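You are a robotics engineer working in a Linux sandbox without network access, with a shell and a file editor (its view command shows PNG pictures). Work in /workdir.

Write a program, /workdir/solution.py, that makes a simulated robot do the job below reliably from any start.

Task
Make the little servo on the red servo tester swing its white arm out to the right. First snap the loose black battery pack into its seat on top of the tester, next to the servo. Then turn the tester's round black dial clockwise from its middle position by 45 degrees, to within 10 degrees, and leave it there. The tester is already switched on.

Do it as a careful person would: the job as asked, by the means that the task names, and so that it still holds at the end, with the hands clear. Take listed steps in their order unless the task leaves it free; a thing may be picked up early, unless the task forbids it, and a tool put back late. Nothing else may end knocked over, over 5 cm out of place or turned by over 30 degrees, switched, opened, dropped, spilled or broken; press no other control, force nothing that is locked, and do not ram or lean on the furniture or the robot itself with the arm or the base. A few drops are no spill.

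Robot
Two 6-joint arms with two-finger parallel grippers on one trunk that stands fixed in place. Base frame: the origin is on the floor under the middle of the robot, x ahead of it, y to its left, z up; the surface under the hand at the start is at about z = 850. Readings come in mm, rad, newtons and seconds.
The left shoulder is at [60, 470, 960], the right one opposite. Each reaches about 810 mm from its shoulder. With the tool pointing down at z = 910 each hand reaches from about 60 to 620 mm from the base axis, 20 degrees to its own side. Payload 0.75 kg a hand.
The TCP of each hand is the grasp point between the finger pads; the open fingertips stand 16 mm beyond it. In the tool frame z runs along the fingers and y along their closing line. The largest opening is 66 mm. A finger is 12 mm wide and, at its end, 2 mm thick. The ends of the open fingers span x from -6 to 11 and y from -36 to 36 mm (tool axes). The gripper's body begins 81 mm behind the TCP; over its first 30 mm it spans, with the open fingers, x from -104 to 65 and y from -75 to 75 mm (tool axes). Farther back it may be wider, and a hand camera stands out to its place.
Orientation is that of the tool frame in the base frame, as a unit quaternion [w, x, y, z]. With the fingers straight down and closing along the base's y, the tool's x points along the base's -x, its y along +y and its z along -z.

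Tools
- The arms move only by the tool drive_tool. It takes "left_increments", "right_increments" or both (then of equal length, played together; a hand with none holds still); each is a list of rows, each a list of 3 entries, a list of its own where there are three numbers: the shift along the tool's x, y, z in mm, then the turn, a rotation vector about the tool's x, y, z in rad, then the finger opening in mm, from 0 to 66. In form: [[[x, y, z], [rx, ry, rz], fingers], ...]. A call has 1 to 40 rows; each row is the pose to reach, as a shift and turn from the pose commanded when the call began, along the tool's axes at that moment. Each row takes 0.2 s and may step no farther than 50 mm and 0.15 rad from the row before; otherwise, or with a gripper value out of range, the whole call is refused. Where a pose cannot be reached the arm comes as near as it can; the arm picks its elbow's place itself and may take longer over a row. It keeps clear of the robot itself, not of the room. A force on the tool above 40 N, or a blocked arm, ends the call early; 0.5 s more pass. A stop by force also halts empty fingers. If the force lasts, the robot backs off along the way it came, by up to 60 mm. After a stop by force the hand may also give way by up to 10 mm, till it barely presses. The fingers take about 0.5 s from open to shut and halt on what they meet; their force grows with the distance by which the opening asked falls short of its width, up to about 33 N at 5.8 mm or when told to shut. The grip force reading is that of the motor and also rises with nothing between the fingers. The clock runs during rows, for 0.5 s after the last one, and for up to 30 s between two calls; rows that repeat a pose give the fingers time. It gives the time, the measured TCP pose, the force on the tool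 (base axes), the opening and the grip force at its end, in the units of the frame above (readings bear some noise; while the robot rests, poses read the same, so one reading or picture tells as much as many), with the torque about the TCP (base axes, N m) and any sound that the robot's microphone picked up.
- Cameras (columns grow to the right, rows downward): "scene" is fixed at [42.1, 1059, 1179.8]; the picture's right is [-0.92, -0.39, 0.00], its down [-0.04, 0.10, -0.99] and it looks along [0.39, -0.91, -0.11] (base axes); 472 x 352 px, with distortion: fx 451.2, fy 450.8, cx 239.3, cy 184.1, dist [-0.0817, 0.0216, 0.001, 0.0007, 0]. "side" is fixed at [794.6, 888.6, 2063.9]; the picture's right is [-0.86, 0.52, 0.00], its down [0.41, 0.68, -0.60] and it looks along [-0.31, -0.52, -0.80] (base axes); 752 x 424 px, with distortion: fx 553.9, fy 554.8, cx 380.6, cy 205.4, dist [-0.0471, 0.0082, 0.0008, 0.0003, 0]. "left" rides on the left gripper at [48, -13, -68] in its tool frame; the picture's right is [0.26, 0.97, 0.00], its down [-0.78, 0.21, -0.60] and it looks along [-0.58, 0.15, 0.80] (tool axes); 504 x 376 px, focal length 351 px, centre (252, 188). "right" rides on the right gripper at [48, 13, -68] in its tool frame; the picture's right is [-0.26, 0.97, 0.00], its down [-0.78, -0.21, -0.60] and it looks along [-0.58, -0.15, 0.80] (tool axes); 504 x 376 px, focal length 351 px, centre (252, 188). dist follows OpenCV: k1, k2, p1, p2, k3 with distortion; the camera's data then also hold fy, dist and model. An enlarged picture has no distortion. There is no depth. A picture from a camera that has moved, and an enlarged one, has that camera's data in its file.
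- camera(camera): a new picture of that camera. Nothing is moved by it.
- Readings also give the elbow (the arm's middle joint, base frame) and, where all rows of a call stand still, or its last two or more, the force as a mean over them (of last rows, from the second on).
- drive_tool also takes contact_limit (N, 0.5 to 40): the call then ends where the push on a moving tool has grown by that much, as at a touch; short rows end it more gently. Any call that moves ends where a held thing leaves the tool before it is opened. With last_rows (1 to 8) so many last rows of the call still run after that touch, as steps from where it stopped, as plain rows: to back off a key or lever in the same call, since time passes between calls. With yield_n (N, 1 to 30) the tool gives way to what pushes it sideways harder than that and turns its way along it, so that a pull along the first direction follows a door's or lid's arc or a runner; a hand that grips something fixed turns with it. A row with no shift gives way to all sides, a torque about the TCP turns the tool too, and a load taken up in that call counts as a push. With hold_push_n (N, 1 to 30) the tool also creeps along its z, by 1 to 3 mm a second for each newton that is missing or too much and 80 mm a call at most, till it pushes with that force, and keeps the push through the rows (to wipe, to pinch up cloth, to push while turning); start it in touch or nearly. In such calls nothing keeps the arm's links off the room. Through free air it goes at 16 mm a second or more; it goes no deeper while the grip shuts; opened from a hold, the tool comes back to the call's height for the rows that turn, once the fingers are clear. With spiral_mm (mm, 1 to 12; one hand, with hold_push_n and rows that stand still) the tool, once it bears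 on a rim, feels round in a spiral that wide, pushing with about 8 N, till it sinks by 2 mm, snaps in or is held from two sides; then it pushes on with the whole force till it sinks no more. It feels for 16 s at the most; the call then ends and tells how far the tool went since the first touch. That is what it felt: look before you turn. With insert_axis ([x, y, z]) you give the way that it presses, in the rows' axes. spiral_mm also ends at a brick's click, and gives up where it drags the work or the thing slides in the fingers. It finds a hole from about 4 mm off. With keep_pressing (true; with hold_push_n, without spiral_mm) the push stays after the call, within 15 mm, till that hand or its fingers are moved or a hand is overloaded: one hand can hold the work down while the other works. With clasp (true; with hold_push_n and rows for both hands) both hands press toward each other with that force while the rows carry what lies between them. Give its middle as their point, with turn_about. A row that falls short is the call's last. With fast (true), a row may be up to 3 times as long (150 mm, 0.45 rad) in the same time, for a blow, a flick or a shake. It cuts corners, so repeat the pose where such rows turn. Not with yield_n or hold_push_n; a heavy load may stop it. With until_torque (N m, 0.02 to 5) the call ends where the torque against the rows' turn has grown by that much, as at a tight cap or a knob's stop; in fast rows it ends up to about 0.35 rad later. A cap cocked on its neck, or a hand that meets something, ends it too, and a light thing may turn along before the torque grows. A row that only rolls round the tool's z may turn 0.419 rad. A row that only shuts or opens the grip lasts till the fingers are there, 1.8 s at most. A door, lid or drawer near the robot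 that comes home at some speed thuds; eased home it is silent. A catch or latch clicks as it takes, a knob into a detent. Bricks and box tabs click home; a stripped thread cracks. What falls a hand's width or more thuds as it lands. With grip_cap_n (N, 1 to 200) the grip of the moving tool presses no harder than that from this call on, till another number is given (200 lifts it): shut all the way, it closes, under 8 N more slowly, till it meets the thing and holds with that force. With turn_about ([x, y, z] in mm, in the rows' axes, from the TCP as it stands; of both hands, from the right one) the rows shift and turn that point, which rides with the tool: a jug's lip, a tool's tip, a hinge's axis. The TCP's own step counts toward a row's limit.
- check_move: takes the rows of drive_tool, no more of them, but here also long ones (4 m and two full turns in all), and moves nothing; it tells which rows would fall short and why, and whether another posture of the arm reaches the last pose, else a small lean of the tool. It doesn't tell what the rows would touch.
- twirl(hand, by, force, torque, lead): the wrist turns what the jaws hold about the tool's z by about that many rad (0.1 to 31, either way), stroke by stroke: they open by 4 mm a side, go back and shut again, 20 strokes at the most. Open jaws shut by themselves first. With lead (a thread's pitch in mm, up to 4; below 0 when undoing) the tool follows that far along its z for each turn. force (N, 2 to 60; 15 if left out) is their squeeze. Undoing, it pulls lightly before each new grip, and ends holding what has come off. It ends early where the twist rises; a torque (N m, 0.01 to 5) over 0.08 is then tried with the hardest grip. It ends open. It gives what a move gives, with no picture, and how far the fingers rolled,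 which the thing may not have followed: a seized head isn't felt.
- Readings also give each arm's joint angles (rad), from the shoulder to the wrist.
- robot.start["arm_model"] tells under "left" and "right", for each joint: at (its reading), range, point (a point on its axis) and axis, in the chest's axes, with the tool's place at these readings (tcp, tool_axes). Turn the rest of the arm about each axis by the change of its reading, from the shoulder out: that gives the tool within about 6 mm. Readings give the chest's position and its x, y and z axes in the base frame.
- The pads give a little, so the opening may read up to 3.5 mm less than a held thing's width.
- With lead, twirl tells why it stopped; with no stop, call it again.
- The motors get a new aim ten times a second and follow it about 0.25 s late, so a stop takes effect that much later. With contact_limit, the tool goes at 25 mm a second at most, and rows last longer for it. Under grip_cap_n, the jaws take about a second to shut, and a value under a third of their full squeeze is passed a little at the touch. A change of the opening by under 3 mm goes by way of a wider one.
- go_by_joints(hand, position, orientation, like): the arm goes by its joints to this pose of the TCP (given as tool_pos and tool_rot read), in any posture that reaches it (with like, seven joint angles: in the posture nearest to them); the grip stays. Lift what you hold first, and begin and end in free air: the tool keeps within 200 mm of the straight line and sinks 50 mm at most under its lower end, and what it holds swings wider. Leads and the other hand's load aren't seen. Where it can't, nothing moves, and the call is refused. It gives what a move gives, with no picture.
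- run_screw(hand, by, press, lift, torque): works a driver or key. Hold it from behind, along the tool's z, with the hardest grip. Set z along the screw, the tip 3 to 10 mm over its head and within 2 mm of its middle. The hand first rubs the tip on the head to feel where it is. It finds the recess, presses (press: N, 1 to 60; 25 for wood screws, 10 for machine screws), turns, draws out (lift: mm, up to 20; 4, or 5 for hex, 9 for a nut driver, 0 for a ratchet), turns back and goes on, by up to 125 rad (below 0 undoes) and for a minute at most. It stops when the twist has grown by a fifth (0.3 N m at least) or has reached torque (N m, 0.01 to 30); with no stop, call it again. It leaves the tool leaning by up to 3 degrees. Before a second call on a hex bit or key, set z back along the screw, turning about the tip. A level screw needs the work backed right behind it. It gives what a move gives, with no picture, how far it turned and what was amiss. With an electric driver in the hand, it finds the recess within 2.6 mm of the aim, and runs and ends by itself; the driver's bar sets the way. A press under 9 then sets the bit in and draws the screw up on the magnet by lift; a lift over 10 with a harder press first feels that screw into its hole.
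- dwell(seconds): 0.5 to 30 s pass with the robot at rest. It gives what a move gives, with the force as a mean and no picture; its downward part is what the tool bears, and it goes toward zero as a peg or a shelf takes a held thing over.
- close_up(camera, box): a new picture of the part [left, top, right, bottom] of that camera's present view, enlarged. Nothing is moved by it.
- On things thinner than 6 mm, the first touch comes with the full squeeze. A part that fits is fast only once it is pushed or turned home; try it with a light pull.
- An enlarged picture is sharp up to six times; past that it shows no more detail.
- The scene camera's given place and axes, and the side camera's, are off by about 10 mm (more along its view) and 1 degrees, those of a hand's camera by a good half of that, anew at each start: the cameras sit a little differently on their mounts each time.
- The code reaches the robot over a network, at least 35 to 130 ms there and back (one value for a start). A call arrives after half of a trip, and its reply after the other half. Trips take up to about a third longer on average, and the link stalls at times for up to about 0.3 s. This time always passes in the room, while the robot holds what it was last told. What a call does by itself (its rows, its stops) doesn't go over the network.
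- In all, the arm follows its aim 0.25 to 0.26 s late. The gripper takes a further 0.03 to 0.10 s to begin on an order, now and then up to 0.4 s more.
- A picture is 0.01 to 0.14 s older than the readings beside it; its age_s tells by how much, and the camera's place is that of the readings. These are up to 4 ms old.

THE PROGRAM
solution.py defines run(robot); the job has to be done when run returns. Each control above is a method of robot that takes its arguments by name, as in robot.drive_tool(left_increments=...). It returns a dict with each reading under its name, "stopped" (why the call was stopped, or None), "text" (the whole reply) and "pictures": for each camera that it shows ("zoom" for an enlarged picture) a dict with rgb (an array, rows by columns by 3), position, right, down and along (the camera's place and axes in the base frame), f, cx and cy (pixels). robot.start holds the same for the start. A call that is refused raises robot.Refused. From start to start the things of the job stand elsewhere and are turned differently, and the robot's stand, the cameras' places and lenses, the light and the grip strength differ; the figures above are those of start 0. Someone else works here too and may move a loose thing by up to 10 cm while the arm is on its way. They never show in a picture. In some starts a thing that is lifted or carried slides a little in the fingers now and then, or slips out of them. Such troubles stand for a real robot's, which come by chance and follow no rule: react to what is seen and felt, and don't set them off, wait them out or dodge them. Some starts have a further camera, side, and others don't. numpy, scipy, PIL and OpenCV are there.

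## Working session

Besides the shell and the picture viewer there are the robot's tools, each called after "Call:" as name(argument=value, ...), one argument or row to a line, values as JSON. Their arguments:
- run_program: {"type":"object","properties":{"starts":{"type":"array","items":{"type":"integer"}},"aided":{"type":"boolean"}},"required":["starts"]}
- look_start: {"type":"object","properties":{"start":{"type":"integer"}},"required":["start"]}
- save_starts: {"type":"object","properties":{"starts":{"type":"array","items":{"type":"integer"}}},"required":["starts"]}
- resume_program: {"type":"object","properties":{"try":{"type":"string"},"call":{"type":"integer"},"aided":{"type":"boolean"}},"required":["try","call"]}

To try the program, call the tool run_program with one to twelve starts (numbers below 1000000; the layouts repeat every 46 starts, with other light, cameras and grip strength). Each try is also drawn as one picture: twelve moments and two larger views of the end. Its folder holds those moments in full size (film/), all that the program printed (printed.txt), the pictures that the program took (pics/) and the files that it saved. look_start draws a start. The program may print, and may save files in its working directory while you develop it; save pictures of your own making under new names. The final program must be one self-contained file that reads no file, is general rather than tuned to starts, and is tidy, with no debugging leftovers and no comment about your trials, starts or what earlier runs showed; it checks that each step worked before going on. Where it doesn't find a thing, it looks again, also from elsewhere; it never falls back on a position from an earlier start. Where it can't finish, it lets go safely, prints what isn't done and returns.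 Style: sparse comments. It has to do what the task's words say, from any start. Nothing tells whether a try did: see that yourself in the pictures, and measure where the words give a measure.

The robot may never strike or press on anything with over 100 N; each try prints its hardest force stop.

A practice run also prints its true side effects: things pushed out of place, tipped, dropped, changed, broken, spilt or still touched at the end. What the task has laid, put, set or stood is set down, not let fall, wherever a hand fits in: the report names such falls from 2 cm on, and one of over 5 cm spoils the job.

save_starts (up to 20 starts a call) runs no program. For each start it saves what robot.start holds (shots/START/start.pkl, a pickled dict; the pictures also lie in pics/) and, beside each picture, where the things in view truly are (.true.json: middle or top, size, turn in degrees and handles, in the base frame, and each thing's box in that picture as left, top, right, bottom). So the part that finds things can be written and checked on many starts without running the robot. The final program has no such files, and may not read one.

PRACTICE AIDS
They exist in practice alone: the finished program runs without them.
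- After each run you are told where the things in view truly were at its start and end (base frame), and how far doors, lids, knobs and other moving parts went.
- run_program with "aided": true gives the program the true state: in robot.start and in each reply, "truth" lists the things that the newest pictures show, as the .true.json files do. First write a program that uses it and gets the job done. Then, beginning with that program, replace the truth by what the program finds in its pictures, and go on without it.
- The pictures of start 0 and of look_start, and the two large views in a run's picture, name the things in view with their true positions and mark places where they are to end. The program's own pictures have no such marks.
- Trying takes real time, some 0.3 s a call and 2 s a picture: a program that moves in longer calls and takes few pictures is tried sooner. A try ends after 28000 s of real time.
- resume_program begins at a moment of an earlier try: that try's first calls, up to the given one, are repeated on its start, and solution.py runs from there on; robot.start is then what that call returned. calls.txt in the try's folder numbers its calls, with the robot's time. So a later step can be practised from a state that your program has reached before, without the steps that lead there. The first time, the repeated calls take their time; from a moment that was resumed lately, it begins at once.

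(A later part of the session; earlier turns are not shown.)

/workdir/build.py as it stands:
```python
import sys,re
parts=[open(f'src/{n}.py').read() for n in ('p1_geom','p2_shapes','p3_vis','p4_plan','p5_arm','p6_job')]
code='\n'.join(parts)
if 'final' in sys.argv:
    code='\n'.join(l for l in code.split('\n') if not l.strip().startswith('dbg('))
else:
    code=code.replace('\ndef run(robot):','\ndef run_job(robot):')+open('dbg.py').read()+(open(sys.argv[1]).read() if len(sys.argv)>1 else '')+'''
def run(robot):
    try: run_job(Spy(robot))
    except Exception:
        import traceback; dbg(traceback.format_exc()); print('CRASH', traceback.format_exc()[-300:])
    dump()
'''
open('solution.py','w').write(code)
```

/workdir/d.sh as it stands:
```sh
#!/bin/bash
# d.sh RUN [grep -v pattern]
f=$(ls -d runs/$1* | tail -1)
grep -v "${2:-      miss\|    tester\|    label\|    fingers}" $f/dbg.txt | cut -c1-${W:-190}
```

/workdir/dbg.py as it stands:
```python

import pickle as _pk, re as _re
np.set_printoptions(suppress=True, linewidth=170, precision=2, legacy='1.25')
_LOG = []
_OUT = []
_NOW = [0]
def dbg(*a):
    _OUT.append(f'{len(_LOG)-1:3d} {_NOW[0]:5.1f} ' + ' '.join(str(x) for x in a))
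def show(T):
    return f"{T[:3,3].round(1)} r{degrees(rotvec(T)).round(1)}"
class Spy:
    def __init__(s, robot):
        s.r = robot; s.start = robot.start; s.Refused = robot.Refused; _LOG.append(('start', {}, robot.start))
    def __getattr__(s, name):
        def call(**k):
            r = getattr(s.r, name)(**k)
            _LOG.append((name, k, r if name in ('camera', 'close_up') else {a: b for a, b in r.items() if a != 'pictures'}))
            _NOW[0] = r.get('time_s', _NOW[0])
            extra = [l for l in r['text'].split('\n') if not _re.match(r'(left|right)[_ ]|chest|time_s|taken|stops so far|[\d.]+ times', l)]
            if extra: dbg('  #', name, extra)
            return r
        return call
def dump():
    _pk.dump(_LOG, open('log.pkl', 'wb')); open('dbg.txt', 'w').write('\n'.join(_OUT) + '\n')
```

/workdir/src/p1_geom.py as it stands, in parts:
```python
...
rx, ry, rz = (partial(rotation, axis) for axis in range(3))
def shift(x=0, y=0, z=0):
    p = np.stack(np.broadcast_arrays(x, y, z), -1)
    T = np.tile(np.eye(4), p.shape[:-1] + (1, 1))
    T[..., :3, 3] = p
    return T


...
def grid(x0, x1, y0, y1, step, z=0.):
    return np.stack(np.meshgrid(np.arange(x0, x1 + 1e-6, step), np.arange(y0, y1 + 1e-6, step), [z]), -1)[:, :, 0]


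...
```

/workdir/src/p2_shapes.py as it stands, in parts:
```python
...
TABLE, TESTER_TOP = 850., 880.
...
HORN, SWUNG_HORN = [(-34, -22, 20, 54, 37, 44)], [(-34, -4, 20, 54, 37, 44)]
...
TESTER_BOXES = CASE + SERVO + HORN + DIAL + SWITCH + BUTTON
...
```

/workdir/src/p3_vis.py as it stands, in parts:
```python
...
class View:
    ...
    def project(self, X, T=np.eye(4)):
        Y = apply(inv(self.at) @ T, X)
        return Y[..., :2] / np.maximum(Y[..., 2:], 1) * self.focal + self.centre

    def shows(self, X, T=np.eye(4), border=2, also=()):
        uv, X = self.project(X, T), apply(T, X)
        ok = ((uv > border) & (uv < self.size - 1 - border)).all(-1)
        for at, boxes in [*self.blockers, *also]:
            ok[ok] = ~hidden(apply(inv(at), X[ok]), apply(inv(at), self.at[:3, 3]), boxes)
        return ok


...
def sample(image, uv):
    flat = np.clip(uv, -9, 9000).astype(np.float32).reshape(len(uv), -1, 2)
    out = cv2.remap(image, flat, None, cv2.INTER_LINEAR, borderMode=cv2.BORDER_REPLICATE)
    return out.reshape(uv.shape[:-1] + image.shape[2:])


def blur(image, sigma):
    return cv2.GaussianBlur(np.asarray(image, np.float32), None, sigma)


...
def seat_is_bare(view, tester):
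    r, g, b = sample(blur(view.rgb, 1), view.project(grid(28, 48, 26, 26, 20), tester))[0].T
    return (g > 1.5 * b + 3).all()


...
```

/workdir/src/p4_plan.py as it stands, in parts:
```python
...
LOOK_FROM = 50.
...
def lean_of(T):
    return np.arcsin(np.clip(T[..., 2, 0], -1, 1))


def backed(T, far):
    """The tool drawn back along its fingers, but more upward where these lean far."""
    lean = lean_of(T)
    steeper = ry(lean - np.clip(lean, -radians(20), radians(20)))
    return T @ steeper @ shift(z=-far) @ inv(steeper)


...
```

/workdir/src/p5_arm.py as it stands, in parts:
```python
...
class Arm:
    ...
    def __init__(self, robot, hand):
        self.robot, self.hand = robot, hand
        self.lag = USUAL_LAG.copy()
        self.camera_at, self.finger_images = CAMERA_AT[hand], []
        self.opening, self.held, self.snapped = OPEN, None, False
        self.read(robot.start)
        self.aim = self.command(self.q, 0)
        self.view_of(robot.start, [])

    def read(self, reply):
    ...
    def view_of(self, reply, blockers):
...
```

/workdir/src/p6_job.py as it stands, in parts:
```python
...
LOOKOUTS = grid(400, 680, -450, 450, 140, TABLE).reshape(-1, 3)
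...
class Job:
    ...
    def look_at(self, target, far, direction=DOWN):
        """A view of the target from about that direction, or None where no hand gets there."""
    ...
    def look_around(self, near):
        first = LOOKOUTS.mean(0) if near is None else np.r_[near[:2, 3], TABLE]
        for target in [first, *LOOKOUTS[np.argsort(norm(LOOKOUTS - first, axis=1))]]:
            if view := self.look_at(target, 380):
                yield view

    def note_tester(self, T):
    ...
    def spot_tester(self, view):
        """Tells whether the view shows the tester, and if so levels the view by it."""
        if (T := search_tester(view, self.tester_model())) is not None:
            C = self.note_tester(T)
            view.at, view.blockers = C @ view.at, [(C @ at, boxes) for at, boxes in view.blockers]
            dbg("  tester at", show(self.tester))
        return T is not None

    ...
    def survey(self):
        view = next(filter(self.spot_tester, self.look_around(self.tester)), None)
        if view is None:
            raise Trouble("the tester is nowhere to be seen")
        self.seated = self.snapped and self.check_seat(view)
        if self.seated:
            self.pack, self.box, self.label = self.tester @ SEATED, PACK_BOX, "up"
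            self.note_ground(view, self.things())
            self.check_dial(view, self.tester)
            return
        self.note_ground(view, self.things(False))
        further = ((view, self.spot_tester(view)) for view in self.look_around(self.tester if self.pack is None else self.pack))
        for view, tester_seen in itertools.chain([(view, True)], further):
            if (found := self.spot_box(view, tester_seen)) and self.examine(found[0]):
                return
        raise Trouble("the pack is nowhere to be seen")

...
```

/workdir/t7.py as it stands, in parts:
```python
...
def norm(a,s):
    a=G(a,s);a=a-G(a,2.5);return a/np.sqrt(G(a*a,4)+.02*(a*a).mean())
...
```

View /workdir/v/a.png

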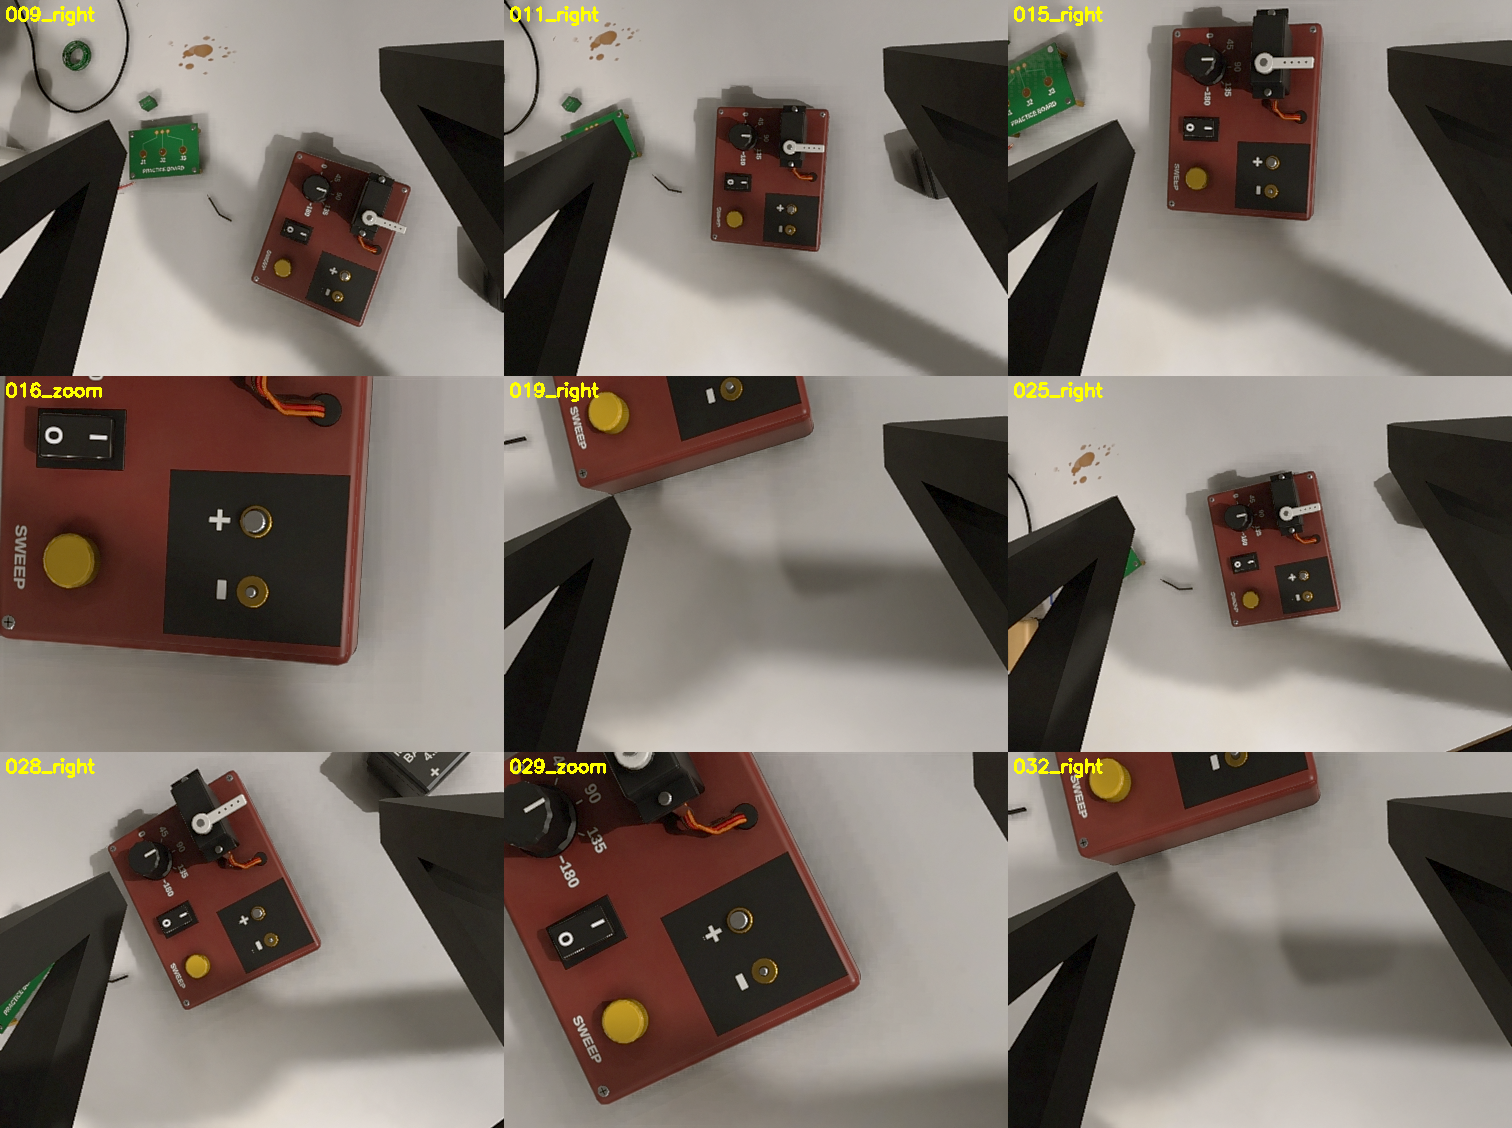

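```bash
cd /workdir && cat > ed.py <<'E'
def rep(name,*pairs):
    f=f'/workdir/src/{name}.py';s=open(f).read()
    for a,b in zip(pairs[::2],pairs[1::2]):
        assert s.count(a)==1,(s.count(a),a)
        s=s.replace(a,b)
    open(f,'w').write(s)
E
python3 - <<'E'
from ed import rep
rep('p4_plan','''def backed(T, far):
    """The tool drawn back along its fingers, but more upward where these lean far."""
    lean = lean_of(T)
    steeper = ry(lean - np.clip(lean, -radians(20), radians(20)))
    return T @ steeper @ shift(z=-far) @ inv(steeper)
''','''def backed(T, far):
    """The tool drawn back along its fingers, but more upward where these lean far; its camera stays on the spot."""
    lean = lean_of(T)
    aside = np.maximum(lean - np.clip(lean, -radians(20), radians(20)), .3 if far > LOOK_FROM else -1)
    return T @ shift(far * sin(aside), 0, -far * cos(aside))
''')
rep('p3_vis','''    r, g, b = sample(blur(view.rgb, 1), view.project(grid(28, 48, 26, 26, 20), tester))[0].T
    return (g > 1.5 * b + 3).all()
''','''    r, g, b = sample(view.rgb, view.project(grid(23, 53, 21, 31, 1), tester)).T
    return np.mean((g > 1.5 * b + 3) & (g > .5 * r)) > .04
''')
rep('p5_arm',"        self.view_of(robot.start, [])\n","        self.first_view = self.view_of(robot.start, [])\n")
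rep('p6_job','''        first = LOOKOUTS.mean(0) if near is None else np.r_[near[:2, 3], TABLE]
        for target in [first, *LOOKOUTS[np.argsort(norm(LOOKOUTS - first, axis=1))]]:
            if view := self.look_at(target, 380):
                yield view
''','''        """Views of the table, first of where the thing last was and then of what hasn't been seen."""
        targets = np.vstack([LOOKOUTS.mean(0) if near is None else np.r_[near[:2, 3], TABLE], LOOKOUTS])
        around = targets[:, None] + grid(-60, 60, -60, 60, 20).reshape(-1, 3)
        far, seen = norm(targets - targets[0], axis=1), np.zeros(around.shape[:2], bool)
        for _ in targets:
            k = np.argmin(far + 400 * seen.mean(1))
            far[k] = inf
            if view := self.look_at(targets[k], 380):
                seen |= view.shows(around)
                yield view
''','''        further = ((view, self.spot_tester(view)) for view in self.look_around(self.tester if self.pack is None else self.pack))
        for view, tester_seen in itertools.chain([(view, True)], further):
''','''        at_hand = [(view, True)] + [(arm.first_view, False) for arm in self.arms.values() if self.pack is None]
        further = ((view, self.spot_tester(view)) for view in self.look_around(self.pack))
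        for view, tester_seen in itertools.chain(at_hand, further):
''')
E
python3 build.py; python3 t16.py | grep -n "drag\|NO\|dial [a-z]* [0-3]" | cut -d: -f2-
```

```text
0 drag left side0 askew0 lean30 n0 [-10. -10.] -6 | seat right 42 2.2 | dial right 45 lean36 0.7 0.3s
1 drag left side0 askew0 lean36 n0 [-50.  20.] 12 | seat left 36 3.3 | dial left 45 lean30 0.6 | BACK [True, True, True, True] 0.6s
4 drag left side1 askew-7 lean54 n0 [-30.  30.] -24 | move right [460. -80.] -120 | seat left 42 2.1 | dial left 45 lean36 1.5 | BACK [False, False, False, False] 1.1s
8 drag right side0 askew0 lean30 n0 [-20. -10.] 12 | seat right 36 2.7 | dial right 45 lean30 0.2 0.3s
10 move right [420. -40.] 165 | seat left 24 0.9 | dial left 20 lean42 6.0 0.5s
11 seat left 42 2.6 | dial left 35 lean48 3.2 0.1s
12 drag right side0 askew0 lean24 n0 [-20. -20.] 12 | seat right 36 2.8 | dial right 45 lean36 1.8 0.3s
13 move left [420.   0.] 165 | seat left 24 0.1 | dial left 25 lean42 5.4 0.7s
14 drag right side1 askew30 lean54 n27 [-10. -10.] 12 | seat right 42 1.7 | dial right 40 lean48 3.2 0.9s
15 drag right side0 askew0 lean30 n0 [-30. -20.] 0 | seat right 36 2.7 | dial right 30 lean42 3.9 0.3s
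16 move right [ 460. -160.] 30 | seat right 30 0.4 | dial left 20 lean42 6.6 1.1s
18 seat right 24 0.1 | dial left 15 lean48 8.2 0.1s
20 drag right side-1 askew-15 lean30 n0 [-40. -30.] -24 | seat right 12 2.4 | dial right 25 lean24 4.5 | BACK [False, False, False, False] 5.4s
21 drag left side0 askew0 lean36 n0 [-10. -20.] 0 | seat right 42 3.1 | dial right 45 lean42 2.0 0.3s
22 drag left side1 askew0 lean42 n0 [-20.  10.] -12 | move right [460. -80.] -120 | seat left 42 2.1 | dial left 45 lean30 0.5 1.1s
23 move left [420.   0.] 165 | seat left 24 0.4 | dial left 25 lean48 5.0 0.7s
28 drag right side1 askew0 lean48 n0 [-20. -20.] -18 | seat right 42 2.3 | dial right 45 lean30 0.6 0.3s
29 move left [420.   0.] 180 | seat left 24 1.3 | dial left 35 lean42 3.6 0.6s
32 drag left side0 askew0 lean24 n0 [-10.  10.] 6 | seat left 36 3.1 | dial left 45 lean30 0.5 0.3s
34 drag left side0 askew-7 lean42 n0 [-20. -20.] -12 | seat right 42 3.2 | dial right 45 lean42 2.0 0.3s
35 drag left side-1 askew0 lean36 n0 [-40.  10.] 18 | move right [460.   0.] 0 | seat left 24 0.1 | dial left 15 lean42 7.1 4.2s
```

Call:
run_program(
  starts=[3],
)

```text
start 3: the program ran to its end; ended at 89 s after 38 calls; force stops 0; side effects: none; picture: runs/014_start3/film.png
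truly, at the start (base frame, mm): servo tester middle [485.0, -88.0, 884.0], turned 161.0 degrees; servo angle dial middle [529.0, -78.0, 889.0], turned to -0.0 degrees (shut -90.0, open 90.0); sweep button middle [454.0, -48.0, 883.0], slid to -0.0 (shut 0.0, open 3.0); servo tester switch middle [488.0, -60.0, 882.0], turned to 12.0 degrees (shut -12.0, open 12.0); servo horn middle [501.0, -129.0, 921.0], turned to -0.0 degrees (shut -92.0, open 92.0); jumper wire middle [506.0, 28.0, 852.0], turned 50.0 degrees; battery pack middle [450.0, -250.0, 865.0], turned -90.0 degrees; jumper wire middle [529.0, 151.0, 852.0], turned -55.0 degrees; practice board middle [570.0, 90.0, 858.0], turned -86.0 degrees; flux brush middle [538.0, 225.0, 866.0], turned -32.0 degrees; jumper wire middle [569.0, 179.0, 852.0], turned -15.0 degrees; alcohol dispenser dish middle [550.0, 300.0, 950.0], slid to -0.0 (shut 0.0, open 7.0); three-way terminal block middle [628.0, 115.0, 857.0], turned -62.0 degrees; alcohol dispenser middle [550.0, 300.0, 894.0], turned -90.0 degrees
truly, at the end (base frame, mm): servo tester middle [484.0, -89.0, 884.0], turned 162.0 degrees; servo angle dial middle [528.0, -78.0, 889.0], turned to -0.0 degrees (shut -90.0, open 90.0); servo horn middle [500.0, -129.0, 921.0], turned to -0.0 degrees (shut -92.0, open 92.0); battery pack middle [440.0, -101.0, 896.0], turned 162.0 degrees; servo tester switch middle [487.0, -60.0, 882.0], turned to 12.0 degrees (shut -12.0, open 12.0); sweep button middle [453.0, -49.0, 883.0], slid to -0.0 (shut 0.0, open 3.0); jumper wire middle [506.0, 28.0, 852.0], turned 50.0 degrees; alcohol dispenser dish middle [550.0, 300.0, 950.0], slid to -0.0 (shut 0.0, open 7.0); practice board middle [570.0, 90.0, 858.0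], turned -86.0 degrees; vise crank middle [540.0, 533.0, 886.0], turned to 0.0 degrees (shut 0.0, open 3960.0); printed block middle [555.0, 422.0, 863.0], turned -66.0 degrees; alcohol dispenser middle [550.0, 300.0, 894.0], turned -90.0 degrees; three-way terminal block middle [628.0, 115.0, 857.0], turned -62.0 degrees; jumper wire middle [529.0, 151.0, 852.0], turned -55.0 degrees; jumper wire middle [569.0, 179.0, 852.0], turned -15.0 degrees; scrap cup middle [550.0, 670.0, 880.0], turned -90.0 degrees
truly, parts that move: servo angle dial turns from -90 (shut) to 90 (open) degrees: -0 at the start, -0 to -0 on the way, -0 at the end; sweep button slides from 0 (shut) to 3 (open) mm: -0 at the start, -0 to -0 on the way, -0 at the end; servo tester switch turns from -12 (shut) to 12 (open) degrees: 12 at the start, 12 to 12 on the way, 12 at the end; servo horn turns from -92 (shut) to 92 (open) degrees: -0 at the start, -0 to -0 on the way, -0 at the end; alcohol dispenser dish slides from 0 (shut) to 7 (open) mm: -0 at the start, -0 to -0 on the way, -0 at the end; vise crank turns from 0 (shut) to 3960 (open) degrees: 0 at the start, 0 to 0 on the way, 0 at the end; vise jaw slides from 0 (shut) to 44 (open) mm: 0 at the start, 0 to 0 on the way, 0 at the end
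CRASH elf.things())
                           ~~~~~~~~~~~^^
  File "solution.py", line 917, in things
    known = [(self.tester, TESTER_BOXES + SWUNG_HORN * self.seated)]
                                          ~~~~~~~~~~~^~~~~~~~~~~~~
TypeError: can't multiply sequence by non-int of type 'numpy.bool'
```

```bash
cd /workdir && ./d.sh 014 "    tester.* 0\.[012]" | head -75; wc -l src/*.py; python3 - <<'E'
from ed import rep
rep('p6_job',"TESTER_BOXES + SWUNG_HORN * self.seated","TESTER_BOXES + SWUNG_HORN if self.seated else TESTER_BOXES")
E
python3 build.py
```

```text
  0   0.0     fingers [ 4.65 -0.65 -5.6 ] 0.52
  0   0.0     fingers [11.    1.65 -2.65] 0.48
  1   8.0       miss [-3.9  0.4  4.6] [  8. -19.  -0. -10.   2.   1.]
  3  13.6       miss [-1.8  2.2  2.2] [ 13. -12.   2.  -3.  -4.   8.]
  5  22.4       miss [-0.7 -0.  -0. ] [ 3. -1.  2. -6.  2. -7.]
  6  22.4     fingers [11.    1.35 -3.6 ] 0.6
  6  22.4     tester [ 491.4 -110.3  880.3] r[ -2.2   5.4 163.9] 0.84 319
  6  22.4   tester at [486.9 -92.4 880. ] r[  0.   0. 164.]
  6  22.4     boxes 0.34 [711. 311.] 15; 0.25 [626. 235.] 15; 0.25 [713. 321.] 23;
  6  22.4     boxes -0.00 [ 519. -125.] 23; -0.00 [ 519. -125.] 15; -0.00 [435. -97.] 23;
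  6  22.4     boxes 0.31 [703. 309.] 15; 0.22 [725. 330.] 23; 0.21 [593. 246.] 23;
  6  22.4     boxes 0.97 [ 450. -247.] 15; 0.93 [ 458. -249.] 23; -0.00 [ 763. -122.] 23;
  7  31.6       miss [ 0.8 -1.9  1.5] [-8. -6.  0.  7. -4. -2.]
  8  31.6     fingers [10.85  1.3  -2.65] 0.6
  8  31.6     boxes 0.92 [ 450. -261.] 23; 0.69 [ 457. -242.] 15;
  9  31.6     label [ 448.7 -260.7  864. ] r[ -5.6   3.3 -85.6] 0.99
  9  31.6   pack at [ 448.7 -260.7  865. ] r[  0.    0.  -85.7] up
  9  31.6 SEAT ('right', 29) 0.1
 10  37.3       miss [-0.4  0.4 -0.5] [-1.  2. -3.  6.  3. -4.]
 11  37.3     tester [487.2 -92.1 881. ] r[ -0.5   4.4 165.2] 0.95 237
 11  37.3    close right 80 29 0.1 jump [-0.1 -0.3  1. ] r[2.9 0.7 1.2] q [ 0.93  0.47  1.23 -0.4   1.31 -1.86]
 12  39.2       miss [0.3 0.1 1. ] [ 0. -2.  1. -3. -1.  6.]
 13  39.2     tester [486.8 -89.7 881.8] r[ -0.2   3.9 165.4] 0.98 204
 13  39.2    close right 40 29 0.1 jump [ 0.9 -2.1  1. ] r[-0.3 -0.2  0.1] q [ 0.95  0.52  1.28 -0.45  1.25 -1.82]
 14  40.8       miss [ 2.8 -2.   0.1] [-8.  1. -3.  4. -1.  4.]
 15  40.8     tester [486.7 -88.9 881.4] r[ -0.2   4.  165.4] 0.97 180
 15  40.8    close right 15 29 0.1 jump [ 0.3 -0.8 -0.4] r[0.1 0.  0. ] q [ 0.93  0.55  1.3  -0.44  1.19 -1.81]
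 16  43.7       miss [ 0.3  0.4 -6. ] [-2. 13. -3.  6.  0. -8.]
 17  52.1       miss [ 0.8 -0.9  1.8] [-1. -4. -1. -4. -2.  1.]
 18  52.1     label [ 447.7 -252.2  861. ] r[  3.   -0.4 -84.6] 0.99
 18  52.1    close right 80 29 0.1 jump [-8.5 -0.4 -4. ] r[2.3 1.6 1. ] q [0.28 0.24 1.68 0.44 1.17 1.61]
 19  54.5       miss [-0.2  0.7  0.5] [ 3.  1. -5. -5.  7.  6.]
 20  54.5     label [ 447.2 -250.2  862.3] r[  2.3  -0.9 -84.4] 0.96
 20  54.5    close right 30 29 0.1 jump [-2.1 -0.3  1.2] r[-0.2 -0.8  0.2] q [0.29 0.31 1.79 0.52 0.98 1.47]
 22  58.2       miss [-0.5  0.9  0. ] [ 1.  0. -0.  3.  1.  5.]
 23  59.4   gripped 47.4 33.2 off [-1.1  0.1 -0.4] r[-0.1  0.1 -0.6]
 24  61.2       miss [-0.2 -0.9 -1.3] [  2.   1.   1. -10.  -3.  10.]
 25  61.2     label [ 447.7 -250.8  881.9] r[  1.   -2.1 -84.4] 0.98
 25  61.2    held moved [-0.3  0.8  0.9] r[-0.  -1.1  0.2]
 27  73.5       miss [-0.  -0.8 -3.5] [-3.  3.  4.  6. -4. -1.]
 28  73.5     label [ 444.6 -103.1  925.7] r[ -0.4   5.5 164.8] 0.95
 28  73.5    held moved [-1.1 -0.2 -2.9] r[ 0.9  0.7 -0.5]
 28  73.5    past the pack [-0.4  0.7 -0. ] r[ 0.  -0.  -0.1] 0.91 20
 29  75.5       miss [-0.3 -0.9 -2.5] [-3.  5. -3.  8.  6.  2.]
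 30  77.2       miss [-1.  -0.3 -0.9] [-1. -3.  7.  6. -6. -2.]
 31  79.0   # drive_tool ['heard: snap']
 31  79.0   peck [0. 0.] [0.9 0.5 5. ] r[-0.2 -0.3  0.1] -> [-0.5  0.6  0.2] r[0.3 0.2 0.2] True
 34  83.8       miss [-1.6  0.4 -2.5] [ 1.  5. -2.  5.  5. -7.]
 36  87.6       miss [ 0.3 -1.7 -0.6] [-2. -2.  4. -1.  1. -2.]
 37  87.6     tester [ 484.3 -108.8  878. ] r[ -0.6   5.7 164.8] 0.83 197
 37  87.6   tester at [484.9 -90.8 880. ] r[  0.   -0.  164.9]
 38  87.6     label [ 439.9 -106.1  889.6] r[  3.3   4.3 165.5] 0.99
 38  87.6   in seat [ 1.5  0.5 -5.4] r[ 3.2 -1.9  0.7]
 38  87.6 Traceback (most recent call last):
  File "solution.py", line 1357, in run
    try: run_job(Spy(robot))
         ~~~~~~~^^^^^^^^^^^^
  File "solution.py", line 1318, in run_job
    job.survey()
    ~~~~~~~~~~^^
  File "solution.py", line 1048, in survey
    self.note_ground(view, self.things())
                           ~~~~~~~~~~~^^
  File "solution.py", line 917, in things
    known = [(self.tester, TESTER_BOXES + SWUNG_HORN * self.seated)]
                                          ~~~~~~~~~~~^~~~~~~~~~~~~
TypeError: can't multiply sequence by non-int of type 'numpy.bool'

  154 src/p1_geom.py
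   36 src/p2_shapes.py
  380 src/p3_vis.py
  173 src/p4_plan.py
  143 src/p5_arm.py
  439 src/p6_job.py
 1325 total
```

Call:
resume_program(
  try="014_start3",
  call=1,
)

```text
start 3: the program ran to its end; ended at 8 s after 0 calls; force stops 0; side effects: none; picture: runs/015_start3/film.png
truly, at the start (base frame, mm): servo tester middle [485.0, -88.0, 884.0], turned 161.0 degrees; servo angle dial middle [529.0, -78.0, 889.0], turned to -0.0 degrees (shut -90.0, open 90.0); sweep button middle [454.0, -48.0, 883.0], slid to -0.0 (shut 0.0, open 3.0); servo tester switch middle [488.0, -60.0, 882.0], turned to 12.0 degrees (shut -12.0, open 12.0); servo horn middle [501.0, -129.0, 921.0], turned to -0.0 degrees (shut -92.0, open 92.0); jumper wire middle [506.0, 28.0, 852.0], turned 50.0 degrees; battery pack middle [450.0, -250.0, 865.0], turned -90.0 degrees; jumper wire middle [529.0, 151.0, 852.0], turned -55.0 degrees; practice board middle [570.0, 90.0, 858.0], turned -86.0 degrees; flux brush middle [538.0, 225.0, 866.0], turned -32.0 degrees; jumper wire middle [569.0, 179.0, 852.0], turned -15.0 degrees; alcohol dispenser dish middle [550.0, 300.0, 950.0], slid to -0.0 (shut 0.0, open 7.0); three-way terminal block middle [628.0, 115.0, 857.0], turned -62.0 degrees; alcohol dispenser middle [550.0, 300.0, 894.0], turned -90.0 degrees
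truly, at the end (base frame, mm): servo tester middle [485.0, -88.0, 884.0], turned 161.0 degrees; servo angle dial middle [529.0, -78.0, 889.0], turned to -0.0 degrees (shut -90.0, open 90.0); servo horn middle [501.0, -129.0, 921.0], turned to -0.0 degrees (shut -92.0, open 92.0); battery pack middle [450.0, -250.0, 865.0], turned -90.0 degrees; alcohol dispenser dish middle [550.0, 300.0, 950.0], slid to -0.0 (shut 0.0, open 7.0); sweep button middle [454.0, -48.0, 883.0], slid to -0.0 (shut 0.0, open 3.0); vise crank middle [540.0, 533.0, 886.0], turned to 0.0 degrees (shut 0.0, open 3960.0); servo tester switch middle [488.0, -60.0, 882.0], turned to 12.0 degrees (shut -12.0, open 12.0); printed block middle [555.0, 422.0, 863.0], turned -66.0 degrees; alcohol dispenser middle [550.0, 300.0, 894.0], turned -90.0 degrees; scrap cup middle [550.0, 670.0, 880.0], turned -90.0 degrees; vise jaw middle [630.0, 535.0, 885.0], slid to 0.0 (shut 0.0, open 44.0); flux brush middle [538.0, 225.0, 866.0], turned -32.0 degrees
truly, parts that move: servo angle dial turns from -90 (shut) to 90 (open) degrees: -0 at the start, -0 to -0 on the way, -0 at the end; sweep button slides from 0 (shut) to 3 (open) mm: -0 at the start, -0 to -0 on the way, -0 at the end; servo tester switch turns from -12 (shut) to 12 (open) degrees: 12 at the start, 12 to 12 on the way, 12 at the end; servo horn turns from -92 (shut) to 92 (open) degrees: -0 at the start, -0 to -0 on the way, -0 at the end; alcohol dispenser dish slides from 0 (shut) to 7 (open) mm: -0 at the start, -0 to -0 on the way, -0 at the end; vise crank turns from 0 (shut) to 3960 (open) degrees: 0 at the start, 0 to 0 on the way, 0 at the end; vise jaw slides from 0 (shut) to 44 (open) mm: 0 at the start, 0 to 0 on the way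, 0 at the end
CRASH ^^^^^
  File "solution.py", line 767, in __init__
    self.first_view = self.view_of(robot.start, [])
                      ~~~~~~~~~~~~^^^^^^^^^^^^^^^^^
  File "solution.py", line 872, in view_of
    picture = reply["pictures"][self.hand]
              ~~~~~~~~~~~~~~~~~^^^^^^^^^^^
KeyError: 'left'
```

Call:
run_program(
  starts=[3,0],
)

```text
start 3: the program ran to its end; ended at 140 s after 64 calls; force stops 0; side effects: none; picture: runs/016_start3/film.png
truly, at the start (base frame, mm): servo tester middle [485.0, -88.0, 884.0], turned 161.0 degrees; servo angle dial middle [529.0, -78.0, 889.0], turned to -0.0 degrees (shut -90.0, open 90.0); sweep button middle [454.0, -48.0, 883.0], slid to -0.0 (shut 0.0, open 3.0); servo tester switch middle [488.0, -60.0, 882.0], turned to 12.0 degrees (shut -12.0, open 12.0); servo horn middle [501.0, -129.0, 921.0], turned to -0.0 degrees (shut -92.0, open 92.0); jumper wire middle [506.0, 28.0, 852.0], turned 50.0 degrees; battery pack middle [450.0, -250.0, 865.0], turned -90.0 degrees; jumper wire middle [529.0, 151.0, 852.0], turned -55.0 degrees; practice board middle [570.0, 90.0, 858.0], turned -86.0 degrees; flux brush middle [538.0, 225.0, 866.0], turned -32.0 degrees; jumper wire middle [569.0, 179.0, 852.0], turned -15.0 degrees; alcohol dispenser dish middle [550.0, 300.0, 950.0], slid to -0.0 (shut 0.0, open 7.0); three-way terminal block middle [628.0, 115.0, 857.0], turned -62.0 degrees; alcohol dispenser middle [550.0, 300.0, 894.0], turned -90.0 degrees
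truly, at the end (base frame, mm): servo tester middle [485.0, -88.0, 884.0], turned 161.0 degrees; servo angle dial middle [529.0, -78.0, 889.0], turned to 45.9 degrees (shut -90.0, open 90.0); alcohol dispenser dish middle [550.0, 300.0, 950.0], slid to -0.0 (shut 0.0, open 7.0); vise crank middle [540.0, 533.0, 886.0], turned to 0.0 degrees (shut 0.0, open 3960.0); printed block middle [555.0, 422.0, 863.0], turned -66.0 degrees; alcohol dispenser middle [550.0, 300.0, 894.0], turned -90.0 degrees; scrap cup middle [550.0, 670.0, 880.0], turned -90.0 degrees; vise jaw middle [630.0, 535.0, 885.0], slid to 0.0 (shut 0.0, open 44.0); flux brush middle [538.0, 225.0, 866.0], turned -32.0 degrees; servo horn middle [497.0, -125.0, 921.0], turned to 45.7 degrees (shut -92.0, open 92.0)
truly, parts that move: servo angle dial turns from -90 (shut) to 90 (open) degrees: -0 at the start, -0 to 45.9 on the way, 45.9 at the end; sweep button slides from 0 (shut) to 3 (open) mm: -0 at the start, -0 to -0 on the way, -0 at the end; servo tester switch turns from -12 (shut) to 12 (open) degrees: 12 at the start, 12 to 12 on the way, 12 at the end; servo horn turns from -92 (shut) to 92 (open) degrees: -0 at the start, -0 to 45.7 on the way, 45.7 at the end; alcohol dispenser dish slides from 0 (shut) to 7 (open) mm: -0 at the start, -0 to -0 on the way, -0 at the end; vise crank turns from 0 (shut) to 3960 (open) degrees: 0 at the start, 0 to 0 on the way, 0 at the end; vise jaw slides from 0 (shut) to 44 (open) mm: 0 at the start, 0 to 0 on the way, 0 at the end
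Setback: the tester is not where it was
Done.

start 0: the program ran to its end; ended at 316 s after 135 calls; force stops 0; side effects: none; picture: runs/016_start0/film.png
truly, at the start (base frame, mm): servo tester middle [557.0, -22.0, 884.0], turned -17.0 degrees; servo angle dial middle [514.0, -34.0, 889.0], turned to -0.0 degrees (shut -90.0, open 90.0); scrap cup middle [550.0, 720.0, 880.0], turned -90.0 degrees; vise crank middle [540.0, 583.0, 886.0], turned to 0.0 degrees (shut 0.0, open 3960.0); battery pack middle [450.0, -200.0, 865.0], turned -90.0 degrees; vise jaw middle [630.0, 585.0, 885.0], slid to 0.0 (shut 0.0, open 44.0); printed block middle [555.0, 472.0, 863.0], turned -66.0 degrees; small vise middle [645.0, 585.0, 876.0], turned -90.0 degrees; parts dish middle [645.0, 800.0, 867.0], turned -90.0 degrees; servo horn middle [540.0, 18.0, 921.0], turned to -0.0 degrees (shut -92.0, open 92.0); servo tester switch middle [555.0, -50.0, 882.0], turned to 12.0 degrees (shut -12.0, open 12.0); potentiometer middle [696.0, 674.0, 861.0], turned 40.0 degrees; alcohol dispenser dish middle [550.0, 350.0, 950.0], slid to -0.0 (shut 0.0, open 7.0); sweep button middle [589.0, -61.0, 883.0], slid to -0.0 (shut 0.0, open 3.0); parts scale middle [600.0, 950.0, 861.0], turned -90.0 degrees; alcohol dispenser middle [550.0, 350.0, 894.0], turned -90.0 degrees
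truly, at the end (base frame, mm): servo tester middle [543.0, -28.0, 884.0], turned -23.0 degrees; servo angle dial middle [499.0, -35.0, 889.0], turned to 45.6 degrees (shut -90.0, open 90.0); alcohol dispenser dish middle [550.0, 350.0, 950.0], slid to -0.0 (shut 0.0, open 7.0); alcohol dispenser middle [550.0, 350.0, 894.0], turned -90.0 degrees; vise crank middle [540.0, 583.0, 886.0], turned to 0.0 degrees (shut 0.0, open 3960.0); printed block middle [555.0, 472.0, 863.0], turned -66.0 degrees; flux brush middle [538.0, 275.0, 866.0], turned -32.0 degrees
truly, parts that move: servo angle dial turns from -90 (shut) to 90 (open) degrees: -0 at the start, -0 to 45.6 on the way, 45.6 at the end; vise crank turns from 0 (shut) to 3960 (open) degrees: 0 at the start, 0 to 0 on the way, 0 at the end; vise jaw slides from 0 (shut) to 44 (open) mm: 0 at the start, 0 to 0 on the way, 0 at the end; servo horn turns from -92 (shut) to 92 (open) degrees: -0 at the start, -0 to 45.1 on the way, 45.1 at the end; servo tester switch turns from -12 (shut) to 12 (open) degrees: 12 at the start, 12 to 12 on the way, 12 at the end; alcohol dispenser dish slides from 0 (shut) to 7 (open) mm: -0 at the start, -0 to -0 on the way, -0 at the end; sweep button slides from 0 (shut) to 3 (open) mm: -0 at the start, -0 to -0 on the way, -0 at the end; relays drawer slides from 0 (shut) to 118 (open) mm: 0 at the start, 0 to 0 on the way, 0 at the end
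Setback: something has been moved
Setback: a pose is out of the right arm's reach
Done.
```

```bash
cd /workdir && ./d.sh 016_start3 "    tester.* 0\.[012]\|miss\|boxes\|  label\|fingers" | tail -n +18; echo; ./d.sh 016_start0 "    tester\|miss\|boxes\|  label\|fingers" | sed 's/ q \[.*//'
```

```text
 31  77.2   peck [0. 0.] [-2.   1.6  5.2] r[-0.  -0.1 -0.4] -> [-0.7  0.8  0.1] r[0.3 0.3 0.2] True
 37  85.8     tester [ 485.3 -107.8  876. ] r[ -0.6   5.7 164.6] 0.8 190
 37  85.8   tester at [485.9 -89.5 880. ] r[  0.   -0.  164.7]
 38  85.8   in seat [ 1.4  0.8 -4.5] r[ 3.1 -1.8  0.2]
 39  85.8     mark 1.0 2.32
 39  85.8   dial -0.1
 39  85.8 DIAL ('right', 6, 678) -45
 41  91.9     tester [487.  -95.7 879.1] r[  2.3   6.2 168.4] 0.43 51
 41  91.9     tester [485.  -96.1 875.3] r[ -1.9  -0.2 166. ] 0.72 78
 41  91.9    close right 80 252 3.0 jump [-0.8  6.5 -4.7] r[-0.3  1.3  1.3] q [ 0.55  0.77  0.72  0.27  1.5  -1.02]
 43  94.8     tester [487.  -96.3 876.8] r[ -2.2  -1.  166.3] 0.78 62
 43  94.8    close right 32 252 2.2 jump [-2.1 -0.3  1.5] r[-0.5  0.1  0.3] q [ 0.6   0.81  0.71  0.25  1.41 -1.01]
 44  94.8     mark 7.0 1.69
 44  94.8   dial 0.8
 47 100.9   gripped dial 22.5 10.0 off [-1.9 -0.5  1.6] r[ 0.4 -0.2 -0.2]
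 48 104.7   turned -44 -> 44.3
 53 110.7     tester [487.7 -95.2 874.8] r[ -3.4   0.8 165.5] 0.68 46
 53 110.7 TROUBLE the tester is not where it was
 60 130.2     tester [ 483.  -107.6  878. ] r[  0.3   5.4 164.3] 0.76 189
 60 130.2   tester at [486.3 -90.7 880. ] r[  0.   -0.  164.4]
 61 130.2   in seat [ 0.4  0.7 -1.7] r[ 3.5 -0.6  0.1]
 62 130.2     mark 45.0 2.38
 62 130.2   dial 45.9

  6  19.7   tester at [562.2 -30.5 880. ] r[  0.   0. -20.]
  9  25.8   pack at [ 458.8 -196.3  865. ] r[ -0.   -0.  -92.2] up
  9  25.8 SLIDE ('left', 36) [-9.4 -3.4  0. ] r[ 0. -0. -6.]
 13  43.2    close left 80 36 0.5 jump [-8.4  9.5 -1.5] r[-0.   0.3  2.7]
 15  46.1    close left 30 36 0.5 jump [0.  0.7 0.5] r[-0.   0.1  0. ]
 18  51.7   gripped servo 19.8 19.0
 19  53.5   slid [ 3.2  1.  -0.3] r[-0.5  0.4 -0.3]
 24  60.6   dragged [-9.8 -5.1  0. ] r[ 0.  -0.  -5.8]
 26  63.3   tester at [547.7 -21.8 880. ] r[ -0.    0.  -23.3]
 36  91.0   pack at [ 482.  -192.4  873. ] r[  0.   0. 178.] side
 36  91.0 MOVE PACK right 40 [ 540. -200.  873.] r[ 0.  0. 90.] False
 38  96.5    close right 80 40 0.1 jump [20.1  2.9  0. ] r[ 0.  0. 42.]
 38  96.5 TROUBLE something has been moved
 42 111.6   tester at [550.1 -22.7 880. ] r[  0.   -0.  -25.6]
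 44 117.7   tester at [556.  -25.3 880. ] r[ -0.   0. -25.]
 45 117.7   pack at [ 454.2 -197.4  865. ] r[ -0.  -0. -92.] up
 45 117.7 SEAT ('right', 21) 2.8
 48 129.5    close right 80 21 2.8 jump [-16.2  -4.3  -3.7] r[-2.9  0.8  1.2]
 50 132.2    close right 40 21 2.6 jump [1.2 1.5 0.5] r[0.1 0.5 0.1]
 52 134.0    close right 15 21 2.8 jump [-0.1  1.   0.2] r[ 0.1  0.  -0. ]
 56 148.0    close right 80 21 0.8 jump [-1.8  1.5  4.7] r[-2.1  1.5  1.4]
 58 150.0    close right 30 21 0.9 jump [-0.5 -1.2 -1.6] r[-0.1  0.6  0.3]
 61 155.1   gripped 43.4 33.0 off [-2.7  1.9  1.9] r[ 0.1  0.2 -0.2]
 63 156.9    held moved [-3.6 -0.1 -0.6] r[1.9 0.5 0.8]
 66 169.2    held moved [  0.6  15.3 -11.9] r[17.7  0.1 -2.3]
 66 169.2    past the pack [ 0.9 -1.2  0. ] r[-0.  -0.  -0.5] 0.71 81
 66 169.2 TROUBLE a pose is out of the right arm's reach
 69 181.5    held moved [-0.7  2.  -2.3] r[1.5 2.7 1.2]
 71 184.9   set down [ 0.2 -0.7 -4. ] r[-0.1  0.2 -0. ]
 79 207.1   tester at [549.3 -24.1 880. ] r[  0.   -0.  -25.5]
 81 213.4   tester at [554.1 -25.6 880. ] r[  0.  -0. -25.]
 82 213.4   pack at [ 454.  -194.1  865. ] r[ -0.   -0.  -90.5] up
 82 213.4 SEAT ('right', 21) 2.7
 85 225.1    close right 80 21 2.7 jump [-14.6  -3.2  -3.6] r[-3.   1.1  1.3]
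 87 227.9    close right 40 21 2.8 jump [1.2 1.7 0.5] r[ 0.2  0.1 -0.1]
 89 229.7    close right 15 21 2.9 jump [0.5 0.8 0.5] r[0.  0.1 0. ]
 93 243.7    close right 80 21 0.9 jump [-2.5  3.6  4. ] r[-1.7  1.6  1.4]
 95 245.8    close right 30 21 1.0 jump [-0.4 -1.7 -1.2] r[-0.5  0.4  0.3]
 98 251.1   gripped 43.1 32.8 off [ 0.6 -0.1 -0.4] r[ 0.  -0.3 -0. ]
100 252.9    held moved [-0.4  0.5 -0.3] r[ 1.3  0.5 -0. ]
103 265.1    held moved [ 0.1  0.7 -3.2] r[0.5 1.2 0.7]
103 265.1    past the pack [ 0.2 -0.9  0. ] r[-0.  -0.  -0.4] 0.69 62
106 270.3   # drive_tool ['heard: snap']
106 270.3   peck [0. 0.] [-0.7  0.2  2.2] r[-0.5  0.2 -0. ] -> [-0.7 -3.2 -0.5] r[-0.7  0.9 -0.4] True
112 280.2   tester at [544.3 -25.2 880. ] r[  0.    0.  -24.6]
113 280.2   in seat [-0.   0.2 -1.5] r[-3.  -0.1  0.1]
114 280.2     mark -1.0 1.76
114 280.2   dial -0.0
114 280.2 DIAL ('right', 8, 309) -45
116 284.7    close right 80 309 0.8 jump [ -2.4 -10.3  -8.2] r[-4.3  0.8  0.1]
118 287.0    close right 32 309 0.9 jump [ 0.7  3.6 -0. ] r[ 0.3  0.6 -0.2]
119 287.0     mark 2.0 2.14
119 287.0   dial -0.0
122 292.6   gripped dial 23.8 9.7 off [ 0.6  1.  -0.9] r[-0.5  0.  -0.3]
123 296.6   turned -45 -> 44.9
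129 303.8     mark 44.0 1.88
129 303.8   dial 45.5
131 306.5   tester at [545.9 -28.  880. ] r[ -0.    0.  -24.2]
132 306.5   in seat [ 0.1  0.  -2.1] r[-2.9 -0.9  0. ]
133 306.5     mark 50.0 1.78
133 306.5   dial 45.5
```

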